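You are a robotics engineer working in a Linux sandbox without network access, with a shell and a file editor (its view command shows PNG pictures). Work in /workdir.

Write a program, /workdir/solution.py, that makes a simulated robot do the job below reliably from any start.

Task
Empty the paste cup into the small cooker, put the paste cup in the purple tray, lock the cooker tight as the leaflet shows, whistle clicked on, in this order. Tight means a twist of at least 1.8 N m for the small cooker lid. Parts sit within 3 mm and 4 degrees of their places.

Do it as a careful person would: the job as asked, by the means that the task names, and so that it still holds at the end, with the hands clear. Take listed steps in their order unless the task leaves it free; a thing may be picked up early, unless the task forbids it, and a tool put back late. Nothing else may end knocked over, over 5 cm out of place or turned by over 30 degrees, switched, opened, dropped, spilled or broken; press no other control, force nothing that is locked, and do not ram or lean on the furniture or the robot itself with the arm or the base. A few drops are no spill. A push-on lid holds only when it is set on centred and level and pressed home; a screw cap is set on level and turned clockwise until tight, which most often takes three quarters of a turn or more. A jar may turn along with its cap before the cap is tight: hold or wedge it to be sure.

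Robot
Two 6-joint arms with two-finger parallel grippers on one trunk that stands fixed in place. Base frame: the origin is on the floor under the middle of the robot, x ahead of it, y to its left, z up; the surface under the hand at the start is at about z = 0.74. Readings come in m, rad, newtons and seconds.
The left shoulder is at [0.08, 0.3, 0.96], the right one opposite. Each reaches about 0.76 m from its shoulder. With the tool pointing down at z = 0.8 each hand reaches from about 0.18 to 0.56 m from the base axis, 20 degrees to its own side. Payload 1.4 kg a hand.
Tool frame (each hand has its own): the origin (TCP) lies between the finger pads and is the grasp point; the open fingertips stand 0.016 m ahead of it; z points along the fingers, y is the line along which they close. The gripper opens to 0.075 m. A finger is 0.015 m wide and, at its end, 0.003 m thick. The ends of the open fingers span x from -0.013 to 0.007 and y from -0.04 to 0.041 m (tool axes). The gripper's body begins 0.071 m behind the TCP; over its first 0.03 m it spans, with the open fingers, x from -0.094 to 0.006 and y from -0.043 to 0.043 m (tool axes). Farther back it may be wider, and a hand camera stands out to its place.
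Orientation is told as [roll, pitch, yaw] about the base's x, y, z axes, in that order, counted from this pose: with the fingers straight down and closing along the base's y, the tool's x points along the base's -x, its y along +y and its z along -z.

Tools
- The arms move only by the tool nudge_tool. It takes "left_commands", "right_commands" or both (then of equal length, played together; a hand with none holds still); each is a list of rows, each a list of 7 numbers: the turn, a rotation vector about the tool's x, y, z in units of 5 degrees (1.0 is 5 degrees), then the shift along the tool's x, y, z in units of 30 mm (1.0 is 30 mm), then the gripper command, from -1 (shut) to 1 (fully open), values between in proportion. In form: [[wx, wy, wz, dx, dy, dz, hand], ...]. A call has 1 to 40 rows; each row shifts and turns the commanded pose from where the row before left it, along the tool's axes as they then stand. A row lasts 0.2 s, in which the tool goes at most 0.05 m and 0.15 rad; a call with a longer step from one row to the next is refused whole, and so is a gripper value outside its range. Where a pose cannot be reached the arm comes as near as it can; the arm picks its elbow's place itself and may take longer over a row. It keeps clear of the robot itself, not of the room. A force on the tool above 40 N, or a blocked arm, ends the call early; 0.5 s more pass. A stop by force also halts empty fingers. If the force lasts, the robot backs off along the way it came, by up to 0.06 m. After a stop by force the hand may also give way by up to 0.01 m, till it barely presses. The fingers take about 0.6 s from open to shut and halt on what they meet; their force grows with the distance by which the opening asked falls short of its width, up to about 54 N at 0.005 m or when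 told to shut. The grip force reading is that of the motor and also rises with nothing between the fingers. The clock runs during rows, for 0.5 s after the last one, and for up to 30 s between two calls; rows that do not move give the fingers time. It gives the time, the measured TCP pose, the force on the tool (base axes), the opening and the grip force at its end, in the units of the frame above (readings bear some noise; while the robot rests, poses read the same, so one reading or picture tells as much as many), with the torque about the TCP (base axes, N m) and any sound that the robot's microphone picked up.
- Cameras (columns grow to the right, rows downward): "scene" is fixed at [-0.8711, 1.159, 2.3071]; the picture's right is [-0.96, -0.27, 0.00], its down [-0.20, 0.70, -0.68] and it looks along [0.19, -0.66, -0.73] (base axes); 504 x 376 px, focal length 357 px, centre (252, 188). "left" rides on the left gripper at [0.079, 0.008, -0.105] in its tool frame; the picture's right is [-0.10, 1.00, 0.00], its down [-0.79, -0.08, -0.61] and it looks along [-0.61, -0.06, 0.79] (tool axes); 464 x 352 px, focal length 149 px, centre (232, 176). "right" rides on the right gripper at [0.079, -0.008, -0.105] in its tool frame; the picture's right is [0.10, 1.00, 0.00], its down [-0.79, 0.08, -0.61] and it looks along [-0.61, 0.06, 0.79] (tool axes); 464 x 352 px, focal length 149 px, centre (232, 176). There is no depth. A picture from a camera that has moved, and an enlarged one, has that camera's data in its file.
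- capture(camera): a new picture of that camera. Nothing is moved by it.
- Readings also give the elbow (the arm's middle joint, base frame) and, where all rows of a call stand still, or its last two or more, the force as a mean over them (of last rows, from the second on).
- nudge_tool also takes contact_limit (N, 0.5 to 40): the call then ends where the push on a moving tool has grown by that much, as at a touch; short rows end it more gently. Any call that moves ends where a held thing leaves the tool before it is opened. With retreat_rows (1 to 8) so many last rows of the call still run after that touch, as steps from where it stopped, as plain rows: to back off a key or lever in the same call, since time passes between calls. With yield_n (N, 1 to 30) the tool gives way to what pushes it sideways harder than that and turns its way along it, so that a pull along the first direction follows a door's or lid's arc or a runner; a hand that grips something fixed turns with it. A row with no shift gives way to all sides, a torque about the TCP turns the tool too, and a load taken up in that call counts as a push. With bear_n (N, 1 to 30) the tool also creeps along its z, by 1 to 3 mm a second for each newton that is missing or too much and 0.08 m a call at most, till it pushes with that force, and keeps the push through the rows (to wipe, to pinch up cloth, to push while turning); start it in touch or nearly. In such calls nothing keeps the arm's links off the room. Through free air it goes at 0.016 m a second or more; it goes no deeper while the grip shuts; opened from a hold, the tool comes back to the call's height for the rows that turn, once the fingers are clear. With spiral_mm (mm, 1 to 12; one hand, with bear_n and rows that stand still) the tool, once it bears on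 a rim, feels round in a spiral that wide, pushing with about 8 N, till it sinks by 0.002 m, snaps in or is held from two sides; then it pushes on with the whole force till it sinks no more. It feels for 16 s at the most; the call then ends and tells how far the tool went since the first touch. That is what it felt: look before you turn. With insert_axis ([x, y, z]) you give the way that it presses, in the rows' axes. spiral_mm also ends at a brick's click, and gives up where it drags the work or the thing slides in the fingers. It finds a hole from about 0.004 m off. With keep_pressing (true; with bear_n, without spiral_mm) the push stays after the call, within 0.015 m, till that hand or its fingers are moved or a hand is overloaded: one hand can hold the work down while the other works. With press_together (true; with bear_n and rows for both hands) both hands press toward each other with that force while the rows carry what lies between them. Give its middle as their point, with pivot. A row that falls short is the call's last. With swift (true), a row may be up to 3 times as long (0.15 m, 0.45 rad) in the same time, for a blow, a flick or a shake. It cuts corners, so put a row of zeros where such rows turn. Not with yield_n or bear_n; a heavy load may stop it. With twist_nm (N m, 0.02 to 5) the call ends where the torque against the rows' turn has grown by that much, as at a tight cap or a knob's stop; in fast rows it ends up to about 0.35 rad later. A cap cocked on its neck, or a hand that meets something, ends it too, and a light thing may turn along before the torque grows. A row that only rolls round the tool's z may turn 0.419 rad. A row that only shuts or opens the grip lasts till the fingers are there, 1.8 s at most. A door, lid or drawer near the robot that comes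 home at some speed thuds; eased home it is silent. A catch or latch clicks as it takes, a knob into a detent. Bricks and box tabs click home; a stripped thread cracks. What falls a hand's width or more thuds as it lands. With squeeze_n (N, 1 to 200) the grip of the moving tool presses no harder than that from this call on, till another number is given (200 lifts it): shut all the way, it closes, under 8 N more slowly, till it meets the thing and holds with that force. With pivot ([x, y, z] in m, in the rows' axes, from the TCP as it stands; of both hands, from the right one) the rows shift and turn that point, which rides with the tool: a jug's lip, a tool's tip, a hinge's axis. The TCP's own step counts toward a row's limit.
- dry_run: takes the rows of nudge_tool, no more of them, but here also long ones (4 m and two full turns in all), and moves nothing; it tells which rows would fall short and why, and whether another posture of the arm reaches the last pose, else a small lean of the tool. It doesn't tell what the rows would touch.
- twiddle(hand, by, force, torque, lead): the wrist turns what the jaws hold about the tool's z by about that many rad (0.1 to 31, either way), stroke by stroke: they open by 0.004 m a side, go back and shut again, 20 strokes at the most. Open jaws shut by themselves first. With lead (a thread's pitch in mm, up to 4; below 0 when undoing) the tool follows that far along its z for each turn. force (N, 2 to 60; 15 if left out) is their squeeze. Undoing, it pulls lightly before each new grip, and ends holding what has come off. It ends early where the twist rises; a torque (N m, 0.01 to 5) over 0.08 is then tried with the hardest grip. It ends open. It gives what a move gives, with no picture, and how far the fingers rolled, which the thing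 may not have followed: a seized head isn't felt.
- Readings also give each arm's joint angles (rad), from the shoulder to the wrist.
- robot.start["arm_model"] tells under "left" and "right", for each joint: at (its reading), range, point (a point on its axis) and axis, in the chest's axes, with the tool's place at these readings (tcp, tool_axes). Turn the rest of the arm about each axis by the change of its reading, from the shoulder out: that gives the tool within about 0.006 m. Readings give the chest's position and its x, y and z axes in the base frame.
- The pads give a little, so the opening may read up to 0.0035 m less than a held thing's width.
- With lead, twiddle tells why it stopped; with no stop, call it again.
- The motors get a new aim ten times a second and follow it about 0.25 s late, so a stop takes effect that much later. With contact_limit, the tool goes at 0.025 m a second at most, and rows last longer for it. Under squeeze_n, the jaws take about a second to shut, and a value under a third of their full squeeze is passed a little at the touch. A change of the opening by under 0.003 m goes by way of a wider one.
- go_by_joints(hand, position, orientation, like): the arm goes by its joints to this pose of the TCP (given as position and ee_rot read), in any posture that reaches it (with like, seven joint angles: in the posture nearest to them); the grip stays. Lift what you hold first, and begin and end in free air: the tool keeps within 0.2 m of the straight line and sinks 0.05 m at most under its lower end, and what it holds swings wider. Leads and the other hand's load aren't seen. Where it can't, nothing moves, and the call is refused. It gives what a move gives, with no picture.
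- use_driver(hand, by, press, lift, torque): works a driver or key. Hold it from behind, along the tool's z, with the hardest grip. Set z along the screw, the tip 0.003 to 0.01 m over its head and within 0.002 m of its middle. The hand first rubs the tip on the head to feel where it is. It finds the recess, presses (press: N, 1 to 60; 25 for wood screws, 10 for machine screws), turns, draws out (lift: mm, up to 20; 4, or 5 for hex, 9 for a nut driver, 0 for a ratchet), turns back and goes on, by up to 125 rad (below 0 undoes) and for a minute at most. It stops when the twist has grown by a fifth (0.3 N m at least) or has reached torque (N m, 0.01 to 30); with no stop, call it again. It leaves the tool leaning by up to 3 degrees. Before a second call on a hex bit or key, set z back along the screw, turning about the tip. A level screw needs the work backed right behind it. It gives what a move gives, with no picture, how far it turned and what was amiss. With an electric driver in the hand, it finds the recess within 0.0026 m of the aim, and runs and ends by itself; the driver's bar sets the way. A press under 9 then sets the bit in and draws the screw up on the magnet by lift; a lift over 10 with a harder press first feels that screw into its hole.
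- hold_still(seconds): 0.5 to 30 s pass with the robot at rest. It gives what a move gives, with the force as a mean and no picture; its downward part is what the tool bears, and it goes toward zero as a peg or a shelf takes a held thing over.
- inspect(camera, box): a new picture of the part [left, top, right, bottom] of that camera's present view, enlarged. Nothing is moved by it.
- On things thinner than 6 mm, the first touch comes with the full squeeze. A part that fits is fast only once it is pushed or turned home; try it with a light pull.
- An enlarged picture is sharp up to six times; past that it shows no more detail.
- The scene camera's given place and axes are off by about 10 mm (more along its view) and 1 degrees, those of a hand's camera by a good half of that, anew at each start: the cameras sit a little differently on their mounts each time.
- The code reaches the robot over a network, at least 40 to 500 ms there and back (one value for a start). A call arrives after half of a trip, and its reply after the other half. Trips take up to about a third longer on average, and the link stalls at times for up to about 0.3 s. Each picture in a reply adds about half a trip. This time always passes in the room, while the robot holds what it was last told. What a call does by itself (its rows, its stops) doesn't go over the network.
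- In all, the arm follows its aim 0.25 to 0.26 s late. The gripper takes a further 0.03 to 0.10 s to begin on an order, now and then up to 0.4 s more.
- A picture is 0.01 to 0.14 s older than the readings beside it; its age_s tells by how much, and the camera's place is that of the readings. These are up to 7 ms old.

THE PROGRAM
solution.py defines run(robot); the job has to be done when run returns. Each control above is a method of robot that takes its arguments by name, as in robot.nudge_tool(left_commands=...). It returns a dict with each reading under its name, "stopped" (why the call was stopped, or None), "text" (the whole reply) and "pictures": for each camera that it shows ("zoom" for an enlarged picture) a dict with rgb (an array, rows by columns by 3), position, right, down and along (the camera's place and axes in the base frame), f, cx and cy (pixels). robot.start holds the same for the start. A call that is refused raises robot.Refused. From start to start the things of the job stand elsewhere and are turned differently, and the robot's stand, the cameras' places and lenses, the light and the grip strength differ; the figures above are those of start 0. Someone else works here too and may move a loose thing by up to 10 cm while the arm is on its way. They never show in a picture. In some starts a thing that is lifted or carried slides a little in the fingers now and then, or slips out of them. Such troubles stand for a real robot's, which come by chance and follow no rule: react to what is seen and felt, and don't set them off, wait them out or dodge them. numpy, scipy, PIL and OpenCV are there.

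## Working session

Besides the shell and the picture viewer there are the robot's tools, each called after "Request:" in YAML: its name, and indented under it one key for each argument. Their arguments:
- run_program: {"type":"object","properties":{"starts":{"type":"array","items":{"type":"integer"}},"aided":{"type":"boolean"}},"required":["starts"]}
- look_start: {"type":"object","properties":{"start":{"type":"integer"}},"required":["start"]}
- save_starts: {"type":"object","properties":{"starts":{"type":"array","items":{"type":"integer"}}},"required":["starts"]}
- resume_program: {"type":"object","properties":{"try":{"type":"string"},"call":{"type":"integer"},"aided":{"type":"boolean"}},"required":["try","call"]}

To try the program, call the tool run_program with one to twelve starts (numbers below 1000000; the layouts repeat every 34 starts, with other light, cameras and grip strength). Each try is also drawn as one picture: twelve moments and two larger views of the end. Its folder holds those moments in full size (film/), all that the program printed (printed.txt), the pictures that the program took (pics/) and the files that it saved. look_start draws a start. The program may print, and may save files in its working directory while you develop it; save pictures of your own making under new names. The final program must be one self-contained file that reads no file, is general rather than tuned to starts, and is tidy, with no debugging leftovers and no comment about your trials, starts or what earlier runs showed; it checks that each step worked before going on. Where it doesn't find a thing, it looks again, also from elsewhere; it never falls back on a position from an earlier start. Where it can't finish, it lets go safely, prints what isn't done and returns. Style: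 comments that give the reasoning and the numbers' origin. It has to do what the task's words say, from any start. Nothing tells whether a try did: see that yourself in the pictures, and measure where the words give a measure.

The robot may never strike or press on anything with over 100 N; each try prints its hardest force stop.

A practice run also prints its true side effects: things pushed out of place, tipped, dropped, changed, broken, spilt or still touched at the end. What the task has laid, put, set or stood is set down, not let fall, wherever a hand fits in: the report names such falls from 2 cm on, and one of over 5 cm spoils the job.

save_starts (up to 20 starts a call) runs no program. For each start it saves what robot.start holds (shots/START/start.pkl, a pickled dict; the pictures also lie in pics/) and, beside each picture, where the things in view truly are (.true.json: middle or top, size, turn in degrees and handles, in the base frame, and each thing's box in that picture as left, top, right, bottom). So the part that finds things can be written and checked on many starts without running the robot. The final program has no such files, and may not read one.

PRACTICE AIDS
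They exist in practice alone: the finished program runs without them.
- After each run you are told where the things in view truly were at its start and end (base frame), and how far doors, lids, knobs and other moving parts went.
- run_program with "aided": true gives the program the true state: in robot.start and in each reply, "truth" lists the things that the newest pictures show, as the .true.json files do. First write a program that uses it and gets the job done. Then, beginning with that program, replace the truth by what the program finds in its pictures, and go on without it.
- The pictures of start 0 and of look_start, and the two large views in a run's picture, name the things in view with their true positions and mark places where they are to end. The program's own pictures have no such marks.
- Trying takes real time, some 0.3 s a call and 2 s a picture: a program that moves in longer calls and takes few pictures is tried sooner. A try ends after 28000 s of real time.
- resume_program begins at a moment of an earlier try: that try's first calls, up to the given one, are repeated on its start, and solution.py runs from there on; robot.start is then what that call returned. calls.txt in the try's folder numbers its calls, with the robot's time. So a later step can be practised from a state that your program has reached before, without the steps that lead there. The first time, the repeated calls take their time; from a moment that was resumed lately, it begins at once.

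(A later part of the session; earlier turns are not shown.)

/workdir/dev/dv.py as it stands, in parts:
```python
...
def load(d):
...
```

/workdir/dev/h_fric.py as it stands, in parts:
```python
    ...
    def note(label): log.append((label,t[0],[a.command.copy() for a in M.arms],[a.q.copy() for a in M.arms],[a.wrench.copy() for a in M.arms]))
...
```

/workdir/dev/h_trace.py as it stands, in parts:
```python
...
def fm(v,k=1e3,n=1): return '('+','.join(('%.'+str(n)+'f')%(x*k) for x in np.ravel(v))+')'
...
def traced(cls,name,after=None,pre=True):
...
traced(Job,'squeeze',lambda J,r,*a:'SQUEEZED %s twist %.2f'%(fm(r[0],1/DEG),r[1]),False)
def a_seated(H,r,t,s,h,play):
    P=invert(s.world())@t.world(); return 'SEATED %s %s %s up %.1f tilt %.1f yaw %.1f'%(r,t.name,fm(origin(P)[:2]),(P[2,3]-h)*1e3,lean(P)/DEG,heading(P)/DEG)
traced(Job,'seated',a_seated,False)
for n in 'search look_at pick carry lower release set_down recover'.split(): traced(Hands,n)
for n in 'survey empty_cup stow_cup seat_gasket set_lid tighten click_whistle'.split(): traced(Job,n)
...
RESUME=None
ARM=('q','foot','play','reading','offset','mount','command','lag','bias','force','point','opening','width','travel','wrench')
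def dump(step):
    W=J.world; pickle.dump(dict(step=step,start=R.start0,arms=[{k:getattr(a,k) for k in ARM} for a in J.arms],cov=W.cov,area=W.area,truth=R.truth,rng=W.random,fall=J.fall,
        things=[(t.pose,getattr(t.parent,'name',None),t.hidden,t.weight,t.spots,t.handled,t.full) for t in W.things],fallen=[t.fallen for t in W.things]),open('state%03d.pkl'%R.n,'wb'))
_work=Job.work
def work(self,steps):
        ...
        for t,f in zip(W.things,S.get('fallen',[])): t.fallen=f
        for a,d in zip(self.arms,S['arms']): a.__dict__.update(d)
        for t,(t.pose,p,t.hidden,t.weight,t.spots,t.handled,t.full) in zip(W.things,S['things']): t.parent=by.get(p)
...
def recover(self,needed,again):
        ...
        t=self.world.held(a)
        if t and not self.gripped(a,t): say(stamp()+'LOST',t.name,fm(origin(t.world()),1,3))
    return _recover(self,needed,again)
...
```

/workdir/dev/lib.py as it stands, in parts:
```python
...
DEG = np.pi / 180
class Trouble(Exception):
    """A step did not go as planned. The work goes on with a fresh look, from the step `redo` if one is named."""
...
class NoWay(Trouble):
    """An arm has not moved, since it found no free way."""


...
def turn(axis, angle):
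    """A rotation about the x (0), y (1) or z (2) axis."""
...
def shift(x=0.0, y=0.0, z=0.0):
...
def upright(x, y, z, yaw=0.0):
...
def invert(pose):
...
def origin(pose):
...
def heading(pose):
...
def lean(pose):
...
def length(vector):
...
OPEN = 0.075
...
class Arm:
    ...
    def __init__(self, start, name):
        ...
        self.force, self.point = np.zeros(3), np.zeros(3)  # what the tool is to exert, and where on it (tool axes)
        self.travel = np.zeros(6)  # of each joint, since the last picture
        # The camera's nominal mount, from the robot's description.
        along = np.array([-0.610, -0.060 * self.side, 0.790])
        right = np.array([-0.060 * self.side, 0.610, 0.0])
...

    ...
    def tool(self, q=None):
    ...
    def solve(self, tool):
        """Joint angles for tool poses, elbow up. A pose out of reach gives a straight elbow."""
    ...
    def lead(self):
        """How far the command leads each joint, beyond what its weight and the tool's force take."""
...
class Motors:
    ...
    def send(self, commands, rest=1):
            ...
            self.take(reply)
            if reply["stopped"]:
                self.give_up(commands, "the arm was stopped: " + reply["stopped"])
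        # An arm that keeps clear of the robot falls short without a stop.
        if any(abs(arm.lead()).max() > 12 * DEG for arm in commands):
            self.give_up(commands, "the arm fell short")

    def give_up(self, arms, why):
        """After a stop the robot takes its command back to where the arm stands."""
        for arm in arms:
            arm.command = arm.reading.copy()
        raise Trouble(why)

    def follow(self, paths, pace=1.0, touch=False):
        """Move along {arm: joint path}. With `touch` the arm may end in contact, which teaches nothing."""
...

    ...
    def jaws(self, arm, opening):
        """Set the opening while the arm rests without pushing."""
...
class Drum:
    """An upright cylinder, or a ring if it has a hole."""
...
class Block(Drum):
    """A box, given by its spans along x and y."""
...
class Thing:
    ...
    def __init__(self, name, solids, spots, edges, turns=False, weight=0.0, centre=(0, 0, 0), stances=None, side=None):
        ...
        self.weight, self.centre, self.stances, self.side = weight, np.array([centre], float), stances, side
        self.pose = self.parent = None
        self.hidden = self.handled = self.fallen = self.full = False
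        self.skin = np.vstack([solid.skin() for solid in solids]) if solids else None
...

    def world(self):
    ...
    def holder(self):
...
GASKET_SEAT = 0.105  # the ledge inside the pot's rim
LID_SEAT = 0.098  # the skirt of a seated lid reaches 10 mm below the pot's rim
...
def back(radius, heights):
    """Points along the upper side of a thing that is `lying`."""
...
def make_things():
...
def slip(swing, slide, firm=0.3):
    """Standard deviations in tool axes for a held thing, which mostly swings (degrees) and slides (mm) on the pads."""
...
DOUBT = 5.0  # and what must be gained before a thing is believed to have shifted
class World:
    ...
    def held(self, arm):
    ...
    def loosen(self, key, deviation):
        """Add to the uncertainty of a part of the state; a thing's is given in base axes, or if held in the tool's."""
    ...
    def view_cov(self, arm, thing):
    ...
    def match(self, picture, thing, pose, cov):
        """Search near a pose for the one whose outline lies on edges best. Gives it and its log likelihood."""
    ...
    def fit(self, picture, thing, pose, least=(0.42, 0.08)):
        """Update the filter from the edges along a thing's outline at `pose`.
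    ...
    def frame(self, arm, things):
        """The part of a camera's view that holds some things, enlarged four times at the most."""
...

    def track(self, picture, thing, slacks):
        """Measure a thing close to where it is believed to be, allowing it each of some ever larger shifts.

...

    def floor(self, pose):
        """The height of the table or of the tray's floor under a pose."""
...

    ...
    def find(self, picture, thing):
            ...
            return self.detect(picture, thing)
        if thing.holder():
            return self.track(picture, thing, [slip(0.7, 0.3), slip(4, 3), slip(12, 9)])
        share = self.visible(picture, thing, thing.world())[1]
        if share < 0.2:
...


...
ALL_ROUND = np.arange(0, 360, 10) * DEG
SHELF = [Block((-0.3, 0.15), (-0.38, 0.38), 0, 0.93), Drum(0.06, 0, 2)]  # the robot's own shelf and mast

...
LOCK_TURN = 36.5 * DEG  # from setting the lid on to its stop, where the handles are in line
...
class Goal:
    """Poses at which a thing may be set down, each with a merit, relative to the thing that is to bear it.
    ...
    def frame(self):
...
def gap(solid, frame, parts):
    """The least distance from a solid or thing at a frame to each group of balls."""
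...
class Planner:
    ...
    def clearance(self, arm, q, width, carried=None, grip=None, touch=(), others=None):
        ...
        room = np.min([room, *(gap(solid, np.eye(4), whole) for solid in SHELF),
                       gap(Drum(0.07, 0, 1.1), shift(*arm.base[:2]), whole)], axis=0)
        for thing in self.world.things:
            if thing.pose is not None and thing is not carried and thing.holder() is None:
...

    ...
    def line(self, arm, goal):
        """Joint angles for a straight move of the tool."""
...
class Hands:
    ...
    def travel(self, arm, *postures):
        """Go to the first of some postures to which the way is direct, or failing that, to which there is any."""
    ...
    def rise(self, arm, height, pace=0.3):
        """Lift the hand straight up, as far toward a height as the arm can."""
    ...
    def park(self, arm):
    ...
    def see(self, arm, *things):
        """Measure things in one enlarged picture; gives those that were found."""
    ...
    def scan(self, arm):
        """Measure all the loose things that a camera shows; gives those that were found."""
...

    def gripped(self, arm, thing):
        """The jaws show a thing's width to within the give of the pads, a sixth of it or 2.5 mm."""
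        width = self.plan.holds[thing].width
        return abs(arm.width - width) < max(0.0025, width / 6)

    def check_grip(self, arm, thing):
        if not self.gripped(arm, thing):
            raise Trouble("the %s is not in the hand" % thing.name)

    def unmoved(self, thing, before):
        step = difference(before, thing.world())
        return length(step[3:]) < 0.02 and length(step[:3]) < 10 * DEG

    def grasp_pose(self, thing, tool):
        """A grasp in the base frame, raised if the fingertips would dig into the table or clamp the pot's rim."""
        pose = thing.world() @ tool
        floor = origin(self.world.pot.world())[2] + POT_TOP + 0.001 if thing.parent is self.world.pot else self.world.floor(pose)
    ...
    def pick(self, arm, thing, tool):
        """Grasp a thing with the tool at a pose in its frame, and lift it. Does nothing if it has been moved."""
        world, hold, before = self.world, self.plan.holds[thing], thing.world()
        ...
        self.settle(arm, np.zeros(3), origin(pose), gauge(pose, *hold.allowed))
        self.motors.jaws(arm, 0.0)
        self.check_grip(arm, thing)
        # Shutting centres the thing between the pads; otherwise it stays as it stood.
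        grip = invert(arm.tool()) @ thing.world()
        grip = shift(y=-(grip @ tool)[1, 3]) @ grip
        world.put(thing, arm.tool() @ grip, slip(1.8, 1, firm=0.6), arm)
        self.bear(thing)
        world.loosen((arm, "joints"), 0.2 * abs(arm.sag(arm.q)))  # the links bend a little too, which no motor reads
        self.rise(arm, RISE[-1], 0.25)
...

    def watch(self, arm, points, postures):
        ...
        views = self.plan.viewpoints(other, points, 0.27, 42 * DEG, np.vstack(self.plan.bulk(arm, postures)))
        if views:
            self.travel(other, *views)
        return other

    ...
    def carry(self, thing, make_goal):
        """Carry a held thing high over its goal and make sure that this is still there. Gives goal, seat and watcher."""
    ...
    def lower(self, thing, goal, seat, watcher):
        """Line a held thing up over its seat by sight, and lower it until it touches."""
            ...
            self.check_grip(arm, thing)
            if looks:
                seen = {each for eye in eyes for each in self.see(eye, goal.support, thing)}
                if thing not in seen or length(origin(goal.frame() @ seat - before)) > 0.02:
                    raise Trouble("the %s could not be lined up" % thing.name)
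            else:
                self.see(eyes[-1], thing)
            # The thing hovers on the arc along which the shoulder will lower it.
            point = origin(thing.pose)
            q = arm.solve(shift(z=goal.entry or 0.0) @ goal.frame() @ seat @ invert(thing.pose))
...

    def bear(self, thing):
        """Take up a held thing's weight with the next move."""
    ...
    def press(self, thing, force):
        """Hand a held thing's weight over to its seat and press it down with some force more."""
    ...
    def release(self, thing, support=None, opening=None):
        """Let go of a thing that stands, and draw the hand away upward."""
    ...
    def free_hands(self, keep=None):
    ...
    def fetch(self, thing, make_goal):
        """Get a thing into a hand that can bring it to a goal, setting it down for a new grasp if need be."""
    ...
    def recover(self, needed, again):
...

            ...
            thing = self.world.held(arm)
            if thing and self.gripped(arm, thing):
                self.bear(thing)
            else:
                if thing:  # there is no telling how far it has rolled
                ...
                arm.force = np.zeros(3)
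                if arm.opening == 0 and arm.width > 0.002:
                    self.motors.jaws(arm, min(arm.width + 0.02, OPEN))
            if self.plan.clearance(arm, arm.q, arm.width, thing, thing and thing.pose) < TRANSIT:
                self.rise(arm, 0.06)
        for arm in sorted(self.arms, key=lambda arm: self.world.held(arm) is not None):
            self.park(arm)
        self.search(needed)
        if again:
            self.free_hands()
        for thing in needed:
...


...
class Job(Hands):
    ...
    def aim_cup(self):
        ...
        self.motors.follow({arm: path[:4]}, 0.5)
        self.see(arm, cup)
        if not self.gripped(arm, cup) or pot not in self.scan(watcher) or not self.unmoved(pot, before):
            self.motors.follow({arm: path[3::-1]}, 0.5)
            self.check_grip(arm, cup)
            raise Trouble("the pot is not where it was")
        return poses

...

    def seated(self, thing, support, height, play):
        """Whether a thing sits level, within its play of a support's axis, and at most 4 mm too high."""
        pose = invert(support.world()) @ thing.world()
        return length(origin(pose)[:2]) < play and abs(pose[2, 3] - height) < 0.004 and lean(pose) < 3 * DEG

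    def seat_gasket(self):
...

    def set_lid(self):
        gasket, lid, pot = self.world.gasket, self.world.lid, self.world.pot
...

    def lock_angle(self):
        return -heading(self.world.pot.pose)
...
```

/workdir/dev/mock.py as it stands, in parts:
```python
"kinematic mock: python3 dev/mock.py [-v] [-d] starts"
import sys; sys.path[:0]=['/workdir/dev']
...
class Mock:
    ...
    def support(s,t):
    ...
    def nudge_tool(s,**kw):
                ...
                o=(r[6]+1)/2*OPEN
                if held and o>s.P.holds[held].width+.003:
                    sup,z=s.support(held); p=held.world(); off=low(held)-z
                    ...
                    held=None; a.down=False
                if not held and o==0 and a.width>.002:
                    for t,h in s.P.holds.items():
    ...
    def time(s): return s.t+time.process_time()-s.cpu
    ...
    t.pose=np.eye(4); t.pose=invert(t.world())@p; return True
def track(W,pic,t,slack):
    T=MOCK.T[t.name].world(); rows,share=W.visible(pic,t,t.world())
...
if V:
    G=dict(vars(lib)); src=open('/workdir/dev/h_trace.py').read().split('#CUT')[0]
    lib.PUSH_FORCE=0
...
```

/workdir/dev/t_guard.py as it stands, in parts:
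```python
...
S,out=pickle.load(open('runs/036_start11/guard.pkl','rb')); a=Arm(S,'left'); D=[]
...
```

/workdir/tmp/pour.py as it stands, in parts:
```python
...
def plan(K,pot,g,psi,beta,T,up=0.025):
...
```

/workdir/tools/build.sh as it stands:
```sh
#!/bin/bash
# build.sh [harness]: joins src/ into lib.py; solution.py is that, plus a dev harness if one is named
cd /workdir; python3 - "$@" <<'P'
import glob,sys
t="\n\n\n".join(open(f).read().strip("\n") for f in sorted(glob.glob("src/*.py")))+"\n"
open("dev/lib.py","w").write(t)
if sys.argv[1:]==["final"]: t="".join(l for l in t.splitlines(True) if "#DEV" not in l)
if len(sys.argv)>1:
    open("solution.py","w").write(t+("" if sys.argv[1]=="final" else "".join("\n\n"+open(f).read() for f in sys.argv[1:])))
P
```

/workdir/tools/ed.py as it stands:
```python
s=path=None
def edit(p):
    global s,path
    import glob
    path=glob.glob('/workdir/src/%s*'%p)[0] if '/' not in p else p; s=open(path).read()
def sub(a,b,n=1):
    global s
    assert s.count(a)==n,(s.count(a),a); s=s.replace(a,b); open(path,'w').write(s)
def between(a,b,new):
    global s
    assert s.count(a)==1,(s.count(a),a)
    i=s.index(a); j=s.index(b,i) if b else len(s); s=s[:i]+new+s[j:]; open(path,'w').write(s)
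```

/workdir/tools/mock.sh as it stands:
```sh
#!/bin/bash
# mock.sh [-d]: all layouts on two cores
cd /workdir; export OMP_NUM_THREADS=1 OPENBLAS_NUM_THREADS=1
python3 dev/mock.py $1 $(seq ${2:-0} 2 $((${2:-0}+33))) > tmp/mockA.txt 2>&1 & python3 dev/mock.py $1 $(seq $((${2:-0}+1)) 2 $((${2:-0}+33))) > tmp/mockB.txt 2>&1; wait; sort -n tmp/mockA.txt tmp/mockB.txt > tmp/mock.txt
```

```bash
cd /workdir; cat > tmp/e.py <<'P'
from ed import *
# A: slides
edit('40')
between('''    def track(self, picture, thing, slacks):''','''    def floor(self''','''    def track(self, picture, thing, slacks, drops=()):
        """Measure a thing close to where it is believed to be, allowing it each of some ever larger shifts.

        The largest is also tried from some `drops` lower. A shift is believed only if the outline then fits better.
        """
        cov, options = self.cov, []
        for rank, drop in [*enumerate([0] * len(slacks)), *((len(slacks) - 1, drop) for drop in drops)]:
            self.cov = cov.copy()
            self.loosen(thing, slacks[rank])
            start = shift(z=-drop) @ thing.world()
            pose, score = self.match(picture, thing, start, self.view_cov(picture.arm, thing))
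            options.append((score - DOUBT * (rank + (drop > 0)), pose, self.cov, start))
        self.scores = [round(option[0] + DOUBT * min(rank, 3)) for rank, option in enumerate(options)]  #DEV
        before, (_, pose, self.cov, start) = thing.pose, max(options, key=lambda option: option[0])
        thing.pose = before @ invert(thing.world()) @ start
        if self.fit(picture, thing, pose):
            return True
        thing.pose, self.cov = before, cov
        return False

''')
sub('''        if thing.holder():
            return self.track(picture, thing, [slip(0.7, 0.3), slip(4, 3), slip(12, 9)])
''','''        if thing.holder():  # a tall thing can slide down a long way and still hang in the fingers
            drops = np.arange(0.015, 0.04, 0.015) if thing.side and lean(thing.world()) < 45 * DEG else ()
            return self.track(picture, thing, [slip(0.7, 0.3), slip(4, 3), slip(12, 9)], drops[:int(thing.size / 0.03)])
''')
P
PYTHONPATH=tools python3 tmp/e.py; tools/build.sh; python3 dev/replay.py 031_start4 empty_cup +45 cup 2>&1 | tail -20; python3 - <<'P'
import sys; sys.path[:0]=['dev']
from lib import *
print([(t.name,round(t.size,4)) for t in make_things()])
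P
```

```text
11 + r cup s0.9 err(3.6,3.6,0.3) l0.7/0 0.84/0.87 !8 [31, 36] 0.2s
13 + r cup s1.0 err(3.9,3.6,0.5) l0.5/0 0.83/0.43 !1 [23, 26] 0.2s
17 + r cup* s0.4 err(0.7,-0.3,10.0) l1.8/1 1.00/0.15 !2 [3, 8, 9, 17, 19] 0.3s
22 + r cup* s0.3 err(-5.6,14.1,8.6) l28.6/28 0.71/0.18 !2 [13, 16, 21, 19, 14] 0.4s
43 + l cup s0.5 err(-33.0,-12.5,-11.6) l103.3/88 0.76/0.51 !10 [(np.float64(0.19), np.float32(0.22), 88), (np.float64(0.17), np.float32(0.15), 88), (np.float64(0.09), np.float32(0.09), 88), (np.float64(0.16), np.float32(0.13), 88), (np.float64(0.06), np.float32(0.08), 88), (np.float64(0.14), np.float32(0.17), 88), (np.float64(0.11), np.float32(0.11), 88), (np.float64(0.15), np.float32(0.11), 88), (np.float64(0.38), np.float32(0.33), 88), (np.float64(0.19), np.float32(0.37), 88), (np.float64(0.22), np.float32(0.32), 88), (np.float64(0.49), np.float32(0.54), 88)] 3.0s
52 + l cup s0.5 err(-30.5,-13.2,-14.9) l105.8/88 0.74/0.50 !3 [35, 36] 0.2s
[('tray', np.float64(0.1906)), ('pot', np.float64(0.2319)), ('lid', np.float64(0.2166)), ('cup', np.float64(0.0773)), ('gasket', np.float64(0.0807)), ('whistle', np.float64(0.0329)), ('posts', np.float64(0.0877)), ('leaflet', np.float64(0.4249))]
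```

```bash
cd /workdir; python3 dev/replay.py 031_start4 empty_cup +23 cup -v 13,17,22 2>&1 | tail -4
```

```text
11 + r cup s0.9 err(3.6,3.6,0.3) l0.7/0 0.84/0.87 !8 [31, 36] 0.2s
13 + r cup s1.0 err(3.9,3.6,0.5) l0.5/0 0.83/0.43 !1 [23, 26] 0.3s
17 + r cup* s0.4 err(0.7,-0.3,10.0) l1.8/1 1.00/0.15 !2 [3, 8, 9, 17, 19] 0.4s
22 + r cup* s0.3 err(-5.6,14.1,8.6) l28.6/28 0.71/0.18 !2 [13, 16, 21, 19, 14] 0.4s
```

View /workdir/tmp/m.png

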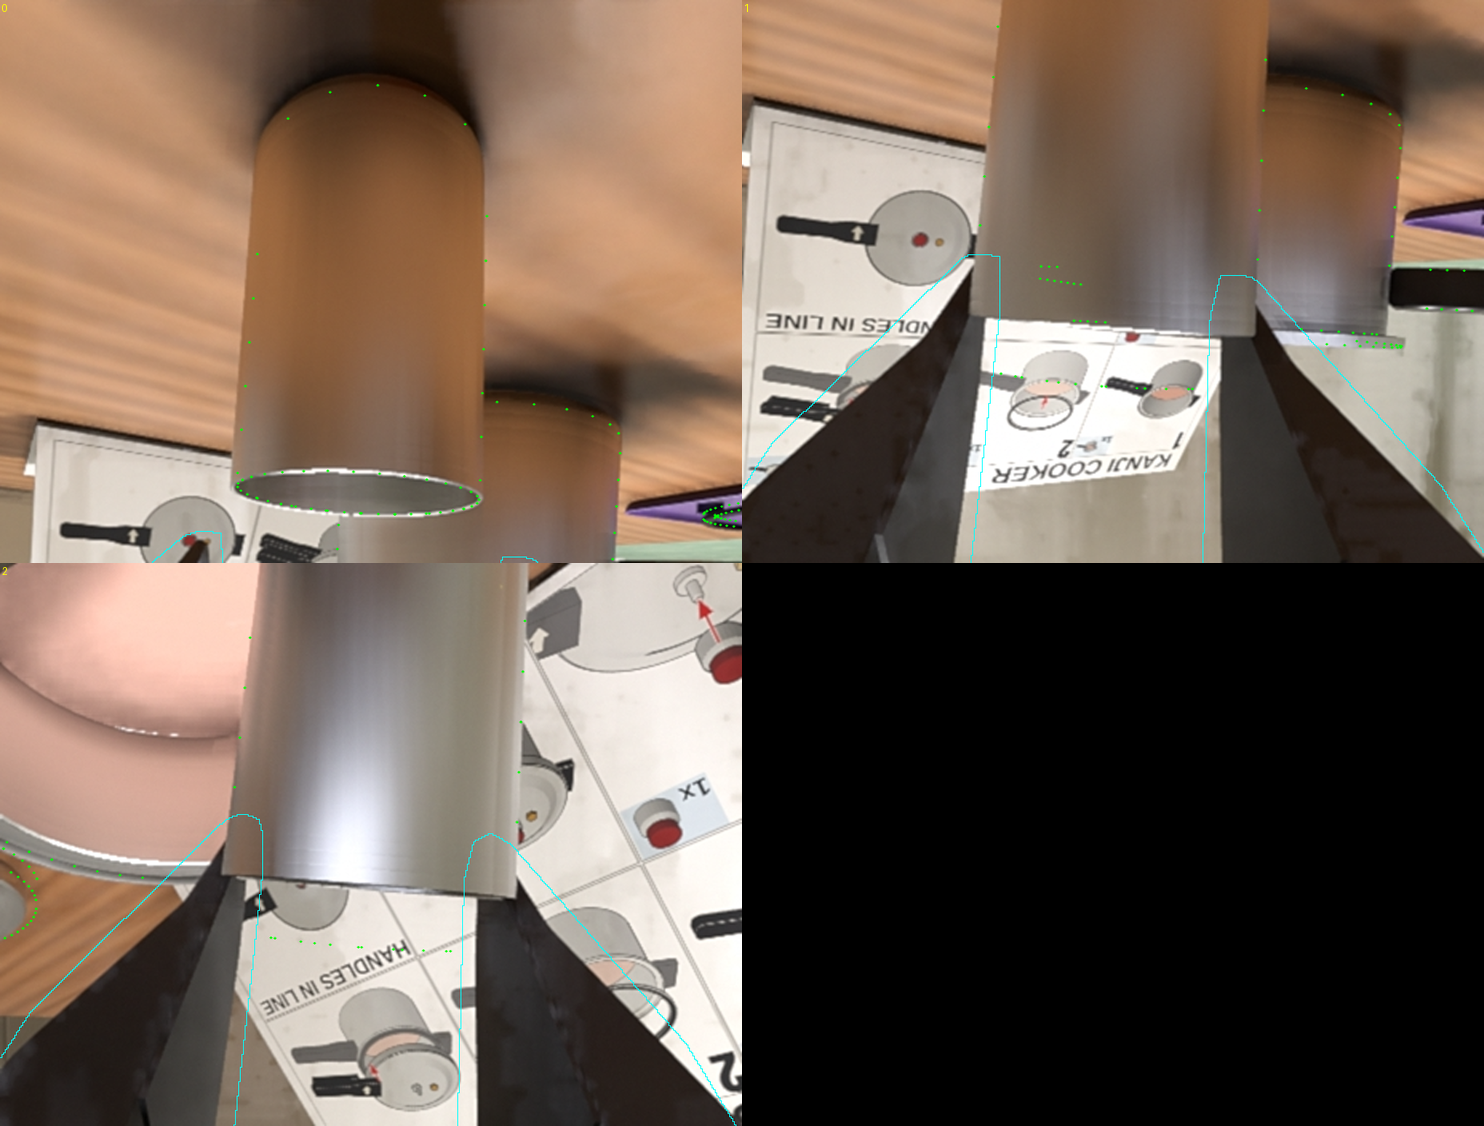

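```bash
cd /workdir; python3 - <<'P'
import pickle,glob
for d in sorted(glob.glob('runs/0[23]*')):
    try: L=pickle.load(open(d+'/log.pkl','rb'))
    except Exception: continue
    M=L.get('moves',[])
    for i,(n,r) in enumerate(M):
        if r.get('stopped') and 'left the' in r['stopped']+r.get('text',''):
            h='left' if '(left hand' in r.get('text','')+r['stopped'] else 'right'
            print(d[5:],n,r['stopped'][:60],[round(x[1][h+'_width']*1e3,1) for x in M[i-2:i+3]],r[h+'_position'], 'thud' in r.get('text',''))
P
```

```text
029_start1 74 stopped in row 10 (left hand): the held thing left the tool; [6.1, 5.6, 0.0, 0.0, 0.0] [0.5211, 0.1911, 0.9132] False
029_start3 177 stopped in row 7 (right hand): the held thing left the tool; [5.8, 5.8, 0.0, 0.0, 0.0] [0.4735, -0.1894, 0.9083] False
029_start5 364 stopped in row 13 (right hand): the held thing left the tool [25.5, 25.5, 0.2, 0.2, 0.2] [0.5312, -0.2897, 0.9946] False
030_start1 69 stopped in row 10 (left hand): the held thing left the tool; [30.0, 6.2, 0.1, 0.1, 0.1] [0.4532, 0.3195, 0.836] False
030_start5 128 stopped in row 11 (left hand): the held thing left the tool; [25.8, 25.8, 0.0, 0.0, 0.0] [0.6474, 0.1932, 0.9718] False
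030_start5 196 stopped in row 34 (left hand): the held thing left the tool; [25.7, 25.7, 0.1, 0.1, 0.1] [0.3389, 0.525, 1.0257] False
030_start6 51 stopped in row 11 (left hand): the held thing left the tool; [30.1, 6.4, 0.0, 0.0, 0.0] [0.3838, 0.2825, 0.8326] False
030_start9 100 stopped in row 1 (right hand): the held thing left the tool; [38.6, 0.1, 0.1, 0.1, 0.1] [0.489, -0.4568, 0.8487] False
031_start10 164 stopped in row 12 (left hand): the held thing left the tool; [38.6, 38.6, 0.0, 0.0, 0.0] [0.4113, -0.0527, 0.9382] False
031_start4 29 stopped in row 33 (right hand): the held thing left the tool [53.1, 53.1, 0.0, 0.0, 0.0] [0.5006, -0.084, 0.9175] False
031_start5 81 stopped in row 10 (right hand): the held thing left the tool [69.9, 38.8, 0.0, 0.0, 0.0] [0.4662, -0.5422, 0.8538] False
031_start5 102 stopped in row 10 (right hand): the held thing left the tool [70.2, 38.7, 0.1, 0.1, 0.1] [0.4685, -0.5455, 0.8546] False
```

```bash
cd /workdir; cat > tmp/e.py <<'P'
from ed import *
edit('40')
sub('''            drops = np.arange(0.015, 0.04, 0.015) if thing.side and lean(thing.world()) < 45 * DEG else ()
            return self.track(picture, thing, [slip(0.7, 0.3), slip(4, 3), slip(12, 9)], drops[:int(thing.size / 0.03)])
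''','''            drops = np.arange(0.012, 0.5 * thing.size, 0.012) if thing.side else ()
            return self.track(picture, thing, [slip(0.7, 0.3), slip(4, 3), slip(12, 9)], drops)
''')
edit('30')
sub("        self.pose = self.parent = None\n","        self.pose = self.parent = self.taken = None  # the last is the point of it at which the jaws have shut\n")
edit('60')
between('''    def gripped(self, arm, thing):''','''    def unmoved(''','''    def gripped(self, arm, thing):
        """The jaws show a thing's width to within the give of the pads, a sixth of it or 2.5 mm."""
        width = self.plan.holds[thing].width
        return abs(arm.width - width) < max(0.0025, width / 6)

    def check_grip(self, arm, thing):
        if arm.width < 0.002:
            raise Trouble("the %s has left the hand" % thing.name)

    def secure(self, arm, thing):
        """Look whether a thing is still held as it was taken. One that has slid by half a pad may fall at any time."""
        self.check_grip(arm, thing)
        seen = thing is self.world.lid or self.see(arm, thing)  # a hand sees its lid at too flat an angle
        return seen and self.gripped(arm, thing) and length(origin(invert(thing.pose)) - thing.taken) < 0.008

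''')
sub('''Does nothing if it has been moved."""''','''The hand stays empty if it has moved or slid."""''')
sub('''        self.motors.jaws(arm, 0.0)
        self.check_grip(arm, thing)
''','''        self.motors.jaws(arm, 0.0)
        if not self.gripped(arm, thing):
            raise Trouble("the grasp has missed the %s" % thing.name)
''')
sub('''        self.bear(thing)
        world.loosen((arm''','''        thing.taken = origin(invert(grip))
        self.bear(thing)
        world.loosen((arm''')
sub('''        self.check_grip(arm, thing)
        if thing is not world.lid:  # a hand sees its lid at too flat an angle
            self.see(arm, thing)
''','''        if not self.secure(arm, thing):
            self.free_hands()
''')
sub('''            if looks:
                seen = {each for eye in eyes for each in self.see(eye, goal.support, thing)}
                if thing not in seen or length(origin(goal.frame() @ seat - before)) > 0.02:
                    raise Trouble("the %s could not be lined up" % thing.name)
            else:
                self.see(eyes[-1], thing)
''','''            if looks:
                seen = {each for eye in eyes for each in self.see(eye, goal.support, thing)}
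                if thing not in seen or length(origin(goal.frame() @ seat - before)) > 0.02:
                    raise Trouble("the %s could not be lined up" % thing.name)
            else:
                for eye in eyes[-1:] if exact else eyes:
                    self.see(eye, thing)
''')
sub('''            if thing and self.gripped(arm, thing):
                self.bear(thing)
''','''            if thing and arm.width > 0.002:
                self.bear(thing)
''')
sub('''                if arm.opening == 0 and arm.width > 0.002:
                    self.motors.jaws(arm, min(arm.width + 0.02, OPEN))
''','''                if arm.opening == 0 and arm.width > 0.002:
                    self.motors.jaws(arm, min(arm.width + 0.02, OPEN))
''')
sub('''        for arm in sorted(self.arms, key=lambda arm: self.world.held(arm) is not None):
            self.park(arm)
''','''        for arm in sorted(self.arms, key=lambda arm: self.world.held(arm) is not None):
            self.park(arm)
            if not self.world.held(arm) and arm.opening < OPEN:  # shut fingers hide the middle of the picture
                self.motors.jaws(arm, OPEN)
''')
edit('70')
sub('''        self.see(arm, cup)
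        if not self.gripped(arm, cup) or pot not in self.scan(watcher) or not self.unmoved(pot, before):
            self.motors.follow({arm: path[3::-1]}, 0.5)
            self.check_grip(arm, cup)
            raise Trouble("the pot is not where it was")
''','''        secure = self.secure(arm, cup)
        if not secure or pot not in self.scan(watcher) or not self.unmoved(pot, before):
            self.motors.follow({arm: path[3::-1]}, 0.5)
            if secure:
                raise Trouble("the pot is not where it was")
            self.free_hands()
            raise Trouble("the cup has slid in the fingers")
''')
# B: the lid
between('''    def set_lid(self):''','''    def lock_angle''','''    def drop_in(self, goal, seat, watcher):
        """Lower the lid and ease the jaws, so that its own weight levels it. Gives whether it is then in its seat."""
        lid, arm = self.world.lid, self.world.lid.holder()
        self.lower(lid, goal, seat, watcher)
        self.press(lid, 0.0)
        self.motors.jaws(arm, 0.046)
        # A lid that has missed rests on the rim, 9 mm higher; with one side only, that tilts it by over 3 degrees.
        seated = lid in self.see(watcher, lid, goal.support) and self.seated(lid, goal.support, LID_SEAT, 0.005, 2.2)
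        self.motors.jaws(arm, 0.0)
        self.check_grip(arm, lid)
        return seated

    def set_lid(self):
        gasket, lid, pot = self.world.gasket, self.world.lid, self.world.pot
        if pot.parent is lid:
            return
        # The far side goes in first. Weight on the handle tips a loose lid, which then cocks with that side on the rim.
        seat = upright(0, 0, LID_SEAT, LOCK_TURN) @ shift(-0.08) @ turn(1, -2.5 * DEG) @ shift(0.08)
        goal = Goal(pot, seat[None], entry=0.008)
        self.fetch(lid, lambda: goal)
        gasket.hidden = pot.hidden = False
        arm, (_, seat, watcher) = lid.holder(), self.carry(lid, lambda: goal)
        if not self.seated(gasket, pot, GASKET_SEAT, 0.004):
            raise Trouble("the gasket has left its seat", redo=self.seat_gasket)
        gasket.hidden = True
        for _ in range(3):
            if self.drop_in(goal, seat, watcher):
                break
            self.bear(lid)
            self.rise(arm, 0.02)
        else:
            raise Trouble("the lid has not dropped into its seat")
        self.press(lid, 2.0)
        # The first 10 degrees take little twist and bring the lugs under the rim; then it must not be lifted again.
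        arc = pot.world() @ turn(2, np.linspace(0, -10, 11) * DEG) @ invert(pot.world())
        try:
            self.motors.follow({arm: arm.solve(arc @ arm.tool())}, 0.15, touch=True)
        finally:
            self.release(lid, pot)
        self.see(watcher, lid, pot)

''')
sub('''    def seated(self, thing, support, height, play):
        """Whether a thing sits level, within its play of a support's axis, and at most 4 mm too high."""''','''    def seated(self, thing, support, height, play, tilt=3.0):
        """Whether a thing sits within its play of a support's axis, within 4 mm of a height, and level to some degrees."""''')
sub("lean(pose) < 3 * DEG\n","lean(pose) < tilt * DEG\n")
# C: the guard
edit('20')
sub('''        self.travel = np.zeros(6)  # of each joint, since the last picture
''','''        self.travel = np.zeros(6)  # of each joint, since the last picture
        self.snags = []  # postures in which the robot's guard has halted it before the body
''')
sub('''            if reply["stopped"]:
                self.give_up(commands, "the arm was stopped: " + reply["stopped"])
        # An arm that keeps clear of the robot falls short without a stop.
        if any(abs(arm.lead()).max() > 12 * DEG for arm in commands):
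            self.give_up(commands, "the arm fell short")

    def give_up(self, arms, why):
        """After a stop the robot takes its command back to where the arm stands."""
        for arm in arms:
            arm.command = arm.reading.copy()
        raise Trouble(why)
''','''            self.check(reply, commands)

    def check(self, reply, arms):
        """An arm that would meet the robot falls short without a stop. Either way its command is taken back."""
        notes = [line for line in reply["text"].splitlines() if "would meet" in line]
        if reply["stopped"] or notes:
            for arm in arms:
                arm.command = arm.reading.copy()
                if any(note.startswith(arm.name) and "body" in note for note in notes):
                    arm.snags.append(arm.q)
            raise Trouble(reply["stopped"] or "an arm came too close to the robot")
''')
edit('50')
sub('''SHELF = [Block((-0.3, 0.15), (-0.38, 0.38), 0, 0.93), Drum(0.06, 0, 2)]  # the robot's own shelf and mast''','''SHELF = [Block((-0.3, 0.168), (-0.42, 0.42), 0, 0.87), Drum(0.06, 0, 2)]  # the robot's own shelf and mast''')
sub('''                       gap(Drum(0.07, 0, 1.1), shift(*arm.base[:2]), whole)], axis=0)
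''','''                       gap(Drum(0.075, 0, 1.1), shift(*arm.base[:2]), whole),
                       *(0.1 * length(q - snag) for snag in arm.snags)], axis=0)
''')
edit('dev/h_trace.py')
sub("def a_seated(H,r,t,s,h,play):","def a_seated(H,r,t,s,h,*a):")
sub("if t and not self.gripped(a,t): say","if t and a.width<.002: say")
sub("'travel','wrench')","'travel','wrench','snags')")
sub("traced(Job,'seated',a_seated,False)","traced(Job,'seated',a_seated,False)\ntraced(Hands,'secure',lambda H,r,a,t:None if r else 'INSECURE %s %s w%.1f'%(t.name,fm(origin(invert(t.pose))-t.taken),a.width*1e3),False)")
sub("fallen=[t.fallen for t in W.things]","fallen=[t.fallen for t in W.things],taken=[t.taken for t in W.things]")
sub("        for a,d in zip(self.arms,S['arms'])","        for t,f in zip(W.things,S.get('taken',[])): t.taken=f\n        for a,d in zip(self.arms,S['arms'])")
P
PYTHONPATH=tools python3 tmp/e.py; tools/build.sh; python3 dev/t_guard.py
```

```text
260 125
f1 blocked at [-7 -7 -6 -6 -6 -5 -4 -3 -3 -3 -3 -3 -3 -2 -2 -1 -1 -1 -1 -1 -1  0  0  0  0  1  1  1  1  1  1  1  2  2  3  4  5  9 10 38 53 56 64 64 94] 
   free at [-8 -7 -7 -5 -3 -2  1  4  5  8 10 11 14 15 18 20 21 22 23 24 26 27 30 31 33 35 35 39 40 41 44 47 48 58 59 62]
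f2 blocked at [-7 -7 -6 -5 -5 -5 -5 -5 -5 -3 -1 -1  0  0  1  2  7  9 35 52 52 62 63 64] 
   free at [ 3  4  6  7  7 10 11 12 25 28 32]
body blocked at [-12  -3   3   6   7   9  10  13] 
   free at [-2  6  9 29 43 57]
wrist blocked at [] 
   free at []
cam blocked at [-22 -20 -20 -18 -16 -15 -15 -15 -14 -13 -12 -12 -11 -11 -10  -9  -9  -8  -7  -7  -7  -6  -6  -5  -4  -4  -4  -4  -3  -3  -2  -2   0   1   1   1   2   3   3   3   5  41  45  46  54  94 118] 
   free at [-20 -19 -19 -18 -18 -17 -16 -16 -16 -15 -15 -15 -14 -14 -13 -13 -13 -12 -12 -12 -10 -10  -9  -8  -8  -6  -5  -5  -5  -5  -4  -2  -2  -2   0   1   1   1   1   1   2   5  10  10  13  14  14  14  15
  17  19  19  19  20  20  20  21  22  25  26  26  26  27  27  28  29  30  35  36  37  38  41  42  44  44  45  56]
fore blocked at [113] 
   free at [ 1  3 13 16 41]
link blocked at [] 
   free at []
```

```bash
cd /workdir; grep -l "would meet the other arm" runs/*/say.txt; cat > tmp/e.py <<'P'
from ed import *
edit('20')
between('''    def check(self, reply, arms):''','''    def follow(''','''    def check(self, reply, arms):
        """An arm that would meet the robot falls short without a stop. Either way its command is taken back."""
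        notes = {line.split()[0]: line for line in reply["text"].splitlines() if "would meet" in line}
        for arm in arms:
            if reply["stopped"] or arm.name in notes:
                arm.command = arm.reading.copy()
            if "body" in notes.get(arm.name, ""):
                arm.snags.append(arm.q)
        if reply["stopped"] or notes:
            raise Trouble(reply["stopped"] or "an arm came too close to the robot")

''')
edit('dev/mock.py')
sub("if held and o>s.P.holds[held].width+.003:","if held and o>s.P.holds[held].width+.003 and not (held is W.lid and o<.05):")
sub("if not held and o==0 and","if held is W.lid and .04<o<.05: p=held.world(); held.pose=invert(a.tool())@upright(*origin(p)[:2],s.support(held)[1],heading(p))\n                if not held and o==0 and")
P
PYTHONPATH=tools python3 tmp/e.py; tools/build.sh; OMP_NUM_THREADS=1 python3 dev/mock.py 11 4 10
```

```text
runs/029_start1/say.txt
runs/030_start1/say.txt
runs/030_start3/say.txt
runs/037_start12/say.txt
ne 1885, in empty_cup
    self.pick(arm, cup, tool)
    ~~~~~~~~~^^^^^^^^^^^^^^^^
  File "/workdir/dev/lib.py", line 1680, in pick
    if not self.secure(arm, thing):
           ~~~~~~~~~~~^^^^^^^^^^^^
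  File "/workdir/dev/lib.py", line 1635, in secure
    seen = thing is self.world.lid or self.see(arm, thing)  # a hand sees its lid at too flat an angle
                                      ~~~~~~~~^^^^^^^^^^^^
  File "/workdir/dev/lib.py", line 1570, in see
    return [thing for thing in things if self.world.find(picture, thing)]
                                         ~~~~~~~~~~~~~~~^^^^^^^^^^^^^^^^
  File "/workdir/dev/lib.py", line 1121, in find
    return self.track(picture, thing, [slip(0.7, 0.3), slip(4, 3), slip(12, 9)], drops)
           ~~~~~~~~~~^^^^^^^^^^^^^^^^^^^^^^^^^^^^^^^^^^^^^^^^^^^^^^^^^^^^^^^^^^^^^^^^^^
TypeError: track() takes 4 positional arguments but 5 were given

11 t26 c11 p5   | 
ne 1885, in empty_cup
    self.pick(arm, cup, tool)
    ~~~~~~~~~^^^^^^^^^^^^^^^^
  File "/workdir/dev/lib.py", line 1680, in pick
    if not self.secure(arm, thing):
           ~~~~~~~~~~~^^^^^^^^^^^^
  File "/workdir/dev/lib.py", line 1635, in secure
    seen = thing is self.world.lid or self.see(arm, thing)  # a hand sees its lid at too flat an angle
                                      ~~~~~~~~^^^^^^^^^^^^
  File "/workdir/dev/lib.py", line 1570, in see
    return [thing for thing in things if self.world.find(picture, thing)]
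                                         ~~~~~~~~~~~~~~~^^^^^^^^^^^^^^^^
  File "/workdir/dev/lib.py", line 1121, in find
    return self.track(picture, thing, [slip(0.7, 0.3), slip(4, 3), slip(12, 9)], drops)
           ~~~~~~~~~~^^^^^^^^^^^^^^^^^^^^^^^^^^^^^^^^^^^^^^^^^^^^^^^^^^^^^^^^^^^^^^^^^^
TypeError: track() takes 4 positional arguments but 5 were given

4 t25 c11 p5   | 
ne 1885, in empty_cup
    self.pick(arm, cup, tool)
    ~~~~~~~~~^^^^^^^^^^^^^^^^
  File "/workdir/dev/lib.py", line 1680, in pick
    if not self.secure(arm, thing):
           ~~~~~~~~~~~^^^^^^^^^^^^
  File "/workdir/dev/lib.py", line 1635, in secure
    seen = thing is self.world.lid or self.see(arm, thing)  # a hand sees its lid at too flat an angle
                                      ~~~~~~~~^^^^^^^^^^^^
  File "/workdir/dev/lib.py", line 1570, in see
    return [thing for thing in things if self.world.find(picture, thing)]
                                         ~~~~~~~~~~~~~~~^^^^^^^^^^^^^^^^
  File "/workdir/dev/lib.py", line 1121, in find
    return self.track(picture, thing, [slip(0.7, 0.3), slip(4, 3), slip(12, 9)], drops)
           ~~~~~~~~~~^^^^^^^^^^^^^^^^^^^^^^^^^^^^^^^^^^^^^^^^^^^^^^^^^^^^^^^^^^^^^^^^^^
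TypeError: track() takes 4 positional arguments but 5 were given

10 t25 c11 p5   | 
```

```bash
cd /workdir; sed -i 's/def track(W,pic,t,slack):/def track(W,pic,t,slack,drops=()):/' dev/mock.py; OMP_NUM_THREADS=1 python3 dev/mock.py 11 4 & OMP_NUM_THREADS=1 python3 dev/mock.py 10 13; wait; grep -B3 -A3 "would meet the other arm" runs/030_start[13]/say.txt | cut -c1-220 | head -30
```

```text
11 t356 c134 p45 C32 g0.6 l2.7/26.6 w1.5  | OK 
10 t405 c150 p49 C31 g1.1 L82 l2.3/26.5 w1.5  | OK 
4 t349 c133 p45 C32 g0.5 l2.3/26.1 w1.6 {92: -5} | OK 
13 t456 c167 p57 C32 g1.1 L79 l2.1/26.3 W136 w1.0  | OK 
runs/030_start1/say.txt-    TEXT stops so far: 1
runs/030_start1/say.txt-    TEXT stopped in row 6 (left hand): the arm was blocked (hand on something outside); the commanded pose is now the measured one
runs/030_start1/say.txt-163 406.9    TROUBLE the arm was stopped: stopped in row 6 (left hand): the arm was blocked (hand on something outside); the commanded pose is now the measured one
runs/030_start1/say.txt:    TEXT left hand out of reach, approached as far as the arm can: row 3 (row 3: the arm would meet the other arm; short by 0.004 m and 0.017 rad)
runs/030_start1/say.txt-164 408.5   push 14.9N l tip(207,10,123) tw3.16 F(0,16,1) r tip(191,-14,75) tw-3.15 F(-0,-17,2)
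runs/030_start1/say.txt-164 408.5  SQUEEZED (-0.0,-1.1) twist 3.15
runs/030_start1/say.txt-166 413.7  straight l to(0.633,-0.011,0.927) miss(4.6,10.6,8.1) rot(-1.3,-0.8,0.5)
--
runs/030_start3/say.txt- 12  25.5   straight r to(0.413,-0.315,0.846) miss(-0.9,0.0,0.4) rot(0.0,-0.3,-0.1)
runs/030_start3/say.txt- 13  25.5  + r cup s0.3 at(0.4127,-0.3145,0.8006) l1.0 err(5.7,2.5,0.6) 0.77/0.23 !1
runs/030_start3/say.txt- 14  34.1  travel r (0.493,-0.141,0.907) t54 miss(-0.1,-0.2,0.2,-0.3,1.1,-0.1)
runs/030_start3/say.txt:    TEXT left hand out of reach, approached as far as the arm can: row 12 (row 12: the arm would meet the other arm; short by 0.01 m and 0.035 rad)
runs/030_start3/say.txt- 15  37.7  travel l (0.555,0.073,1.004) t42 miss(0.9,-3.1,2.9,1.4,2.4,-2.9)
runs/030_start3/say.txt- 17  40.7  + r cup s0.3 at(0.4873,-0.1117,0.8712) l29.8 err(-0.7,16.3,18.2) 0.95/0.40 !0
runs/030_start3/say.txt- 18  40.7  + l pot s0.8 at(0.5008,-0.1824,0.7400)y151.6 l0.1 err(3.1,-2.0,0.0)y-0.4 0.81/0.56 0.98/1.04 !8
```

```bash
cd /workdir; cat > tmp/e.py <<'P'
from ed import *
edit('00')
sub('''"""An arm has not moved, since it found no free way."""''','''"""An arm has found no free way, or was halted short of the robot itself."""''')
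edit('20')
sub('''        if reply["stopped"] or notes:
            raise Trouble(reply["stopped"] or "an arm came too close to the robot")
''','''        if reply["stopped"]:
            raise Trouble(reply["stopped"])
        if notes:
            raise NoWay("an arm came too close to the robot")
''')
edit('60')
sub('''        if views:
            self.travel(other, *views)
        return other''','''        with contextlib.suppress(NoWay):  # it may see enough from where it is
            self.travel(other, *views)
        return other''')
P
PYTHONPATH=tools python3 tmp/e.py; tools/build.sh dev/rec.py dev/h_trace.py; (time tools/mock.sh) 2>&1 | grep real; cut -c1-200 tmp/mock.txt
```

```text
Still running in the background as job /tmp/bash_jobs.1000/4b8225559b99 (pid 11394).
```

```bash
cd /workdir; cut -c1-200 tmp/mock.txt
```

```text
0 t347 c125 p42 C32 g0.6 l2.9/26.1 w2.7  | OK 
1 t450 c170 p57 C32 C54 g0.9 L99 l3.5/25.7 w2.0  | OK 
2 t363 c136 p48 C31 g1.7 l3.0/26.0 w2.4 {93: -13} | OK 
3 t541 c208 p71 C32 C54 g0.8 L100 l3.1/26.3 W165 w2.1  | OK 
4 t347 c133 p45 C32 g0.5 l2.3/26.1 w1.6 {92: -5} | OK 
5 t349 c132 p46 C32 g0.7 l2.8/25.7 w1.7  | OK 
6 t430 c159 p56 C32 g1.3 L79 l3.1/27.1 w1.4 {112: -8} | OK 
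7 t361 c137 p44 C31 g1.4 l3.2/26.1 w1.5  | OK 
8 t411 c150 p51 C32 g1.3 L80 l2.4/25.6 w1.4  | OK 
9 t480 c175 p59 C32 G56 g0.8 l2.3/26.3 W140 w1.1  | OK 
10 t403 c150 p49 C31 g1.1 L82 l2.3/26.5 w1.5  | OK 
11 t354 c134 p45 C32 g0.6 l2.7/26.6 w1.5  | OK 
12 t351 c139 p50 C31 g0.7 l2.3/26.5 w1.5  | OK 
13 t458 c167 p57 C32 g1.1 L79 l2.1/26.3 W136 w1.0  | OK 
14 t401 c145 p47 C33 g0.3 L80 l2.8/25.7 whistle fell 10 w1.9  | OK 
15 t355 c140 p50 C31 g1.2 l2.4/26.4 w1.6  | OK 
16 t412 c150 p51 C32 g1.3 l2.9/26.2 W116 w1.1  | OK 
17 t356 c135 p47 C32 g1.3 l2.8/26.7 w1.1  | OK 
18 t364 c145 p50 C32 g0.9 l3.2/26.3 w0.8  | OK 
19 t401 c150 p50 C32 g0.3 L78 l2.4/25.6 w2.3  | OK 
20 t348 c130 p42 C32 g0.9 l2.3/26.4 w1.7 {89: -1} | OK 
21 t343 c131 p46 C30 g0.9 l2.2/26.5 w2.4  | OK 
22 t498 c172 p57 C32 G56 g1.1 L100 l2.8/26.7 w2.5 {132: -10} | OK 
23 t349 c132 p44 C31 g0.6 l2.3/26.9 w2.9  | OK 
24 t352 c132 p43 C31 g1.1 l3.2/26.2 w1.8  | OK 
25 t434 c169 p60 C32 g1.0 l4.1/26.4 W125 w1.8  | OK 
26 t347 c130 p44 C32 g0.1 l3.9/26.3 w2.1  | OK 
27 t400 c151 p51 C31 g1.4 L79 l2.3/26.5 w1.8  | OK 
28 t353 c130 p45 C31 g1.1 l2.7/26.0 w1.8 {90: -11} | OK 
29 t417 c166 p57 C32 g1.5 L81 l2.4/26.5 w1.7  | OK 
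30 t350 c128 p43 C32 g0.9 l2.2/26.8 whistle fell 10 w2.5 {87: -9} | OK 
31 t351 c135 p46 C32 g0.6 l2.7/26.5 w1.6  | OK 
32 t393 c158 p53 C32 g0.9 L90 l3.6/25.8 w1.9  | OK 
33 t351 c134 p44 C31 g0.2 l1.9/25.9 w1.6  | OK 
```

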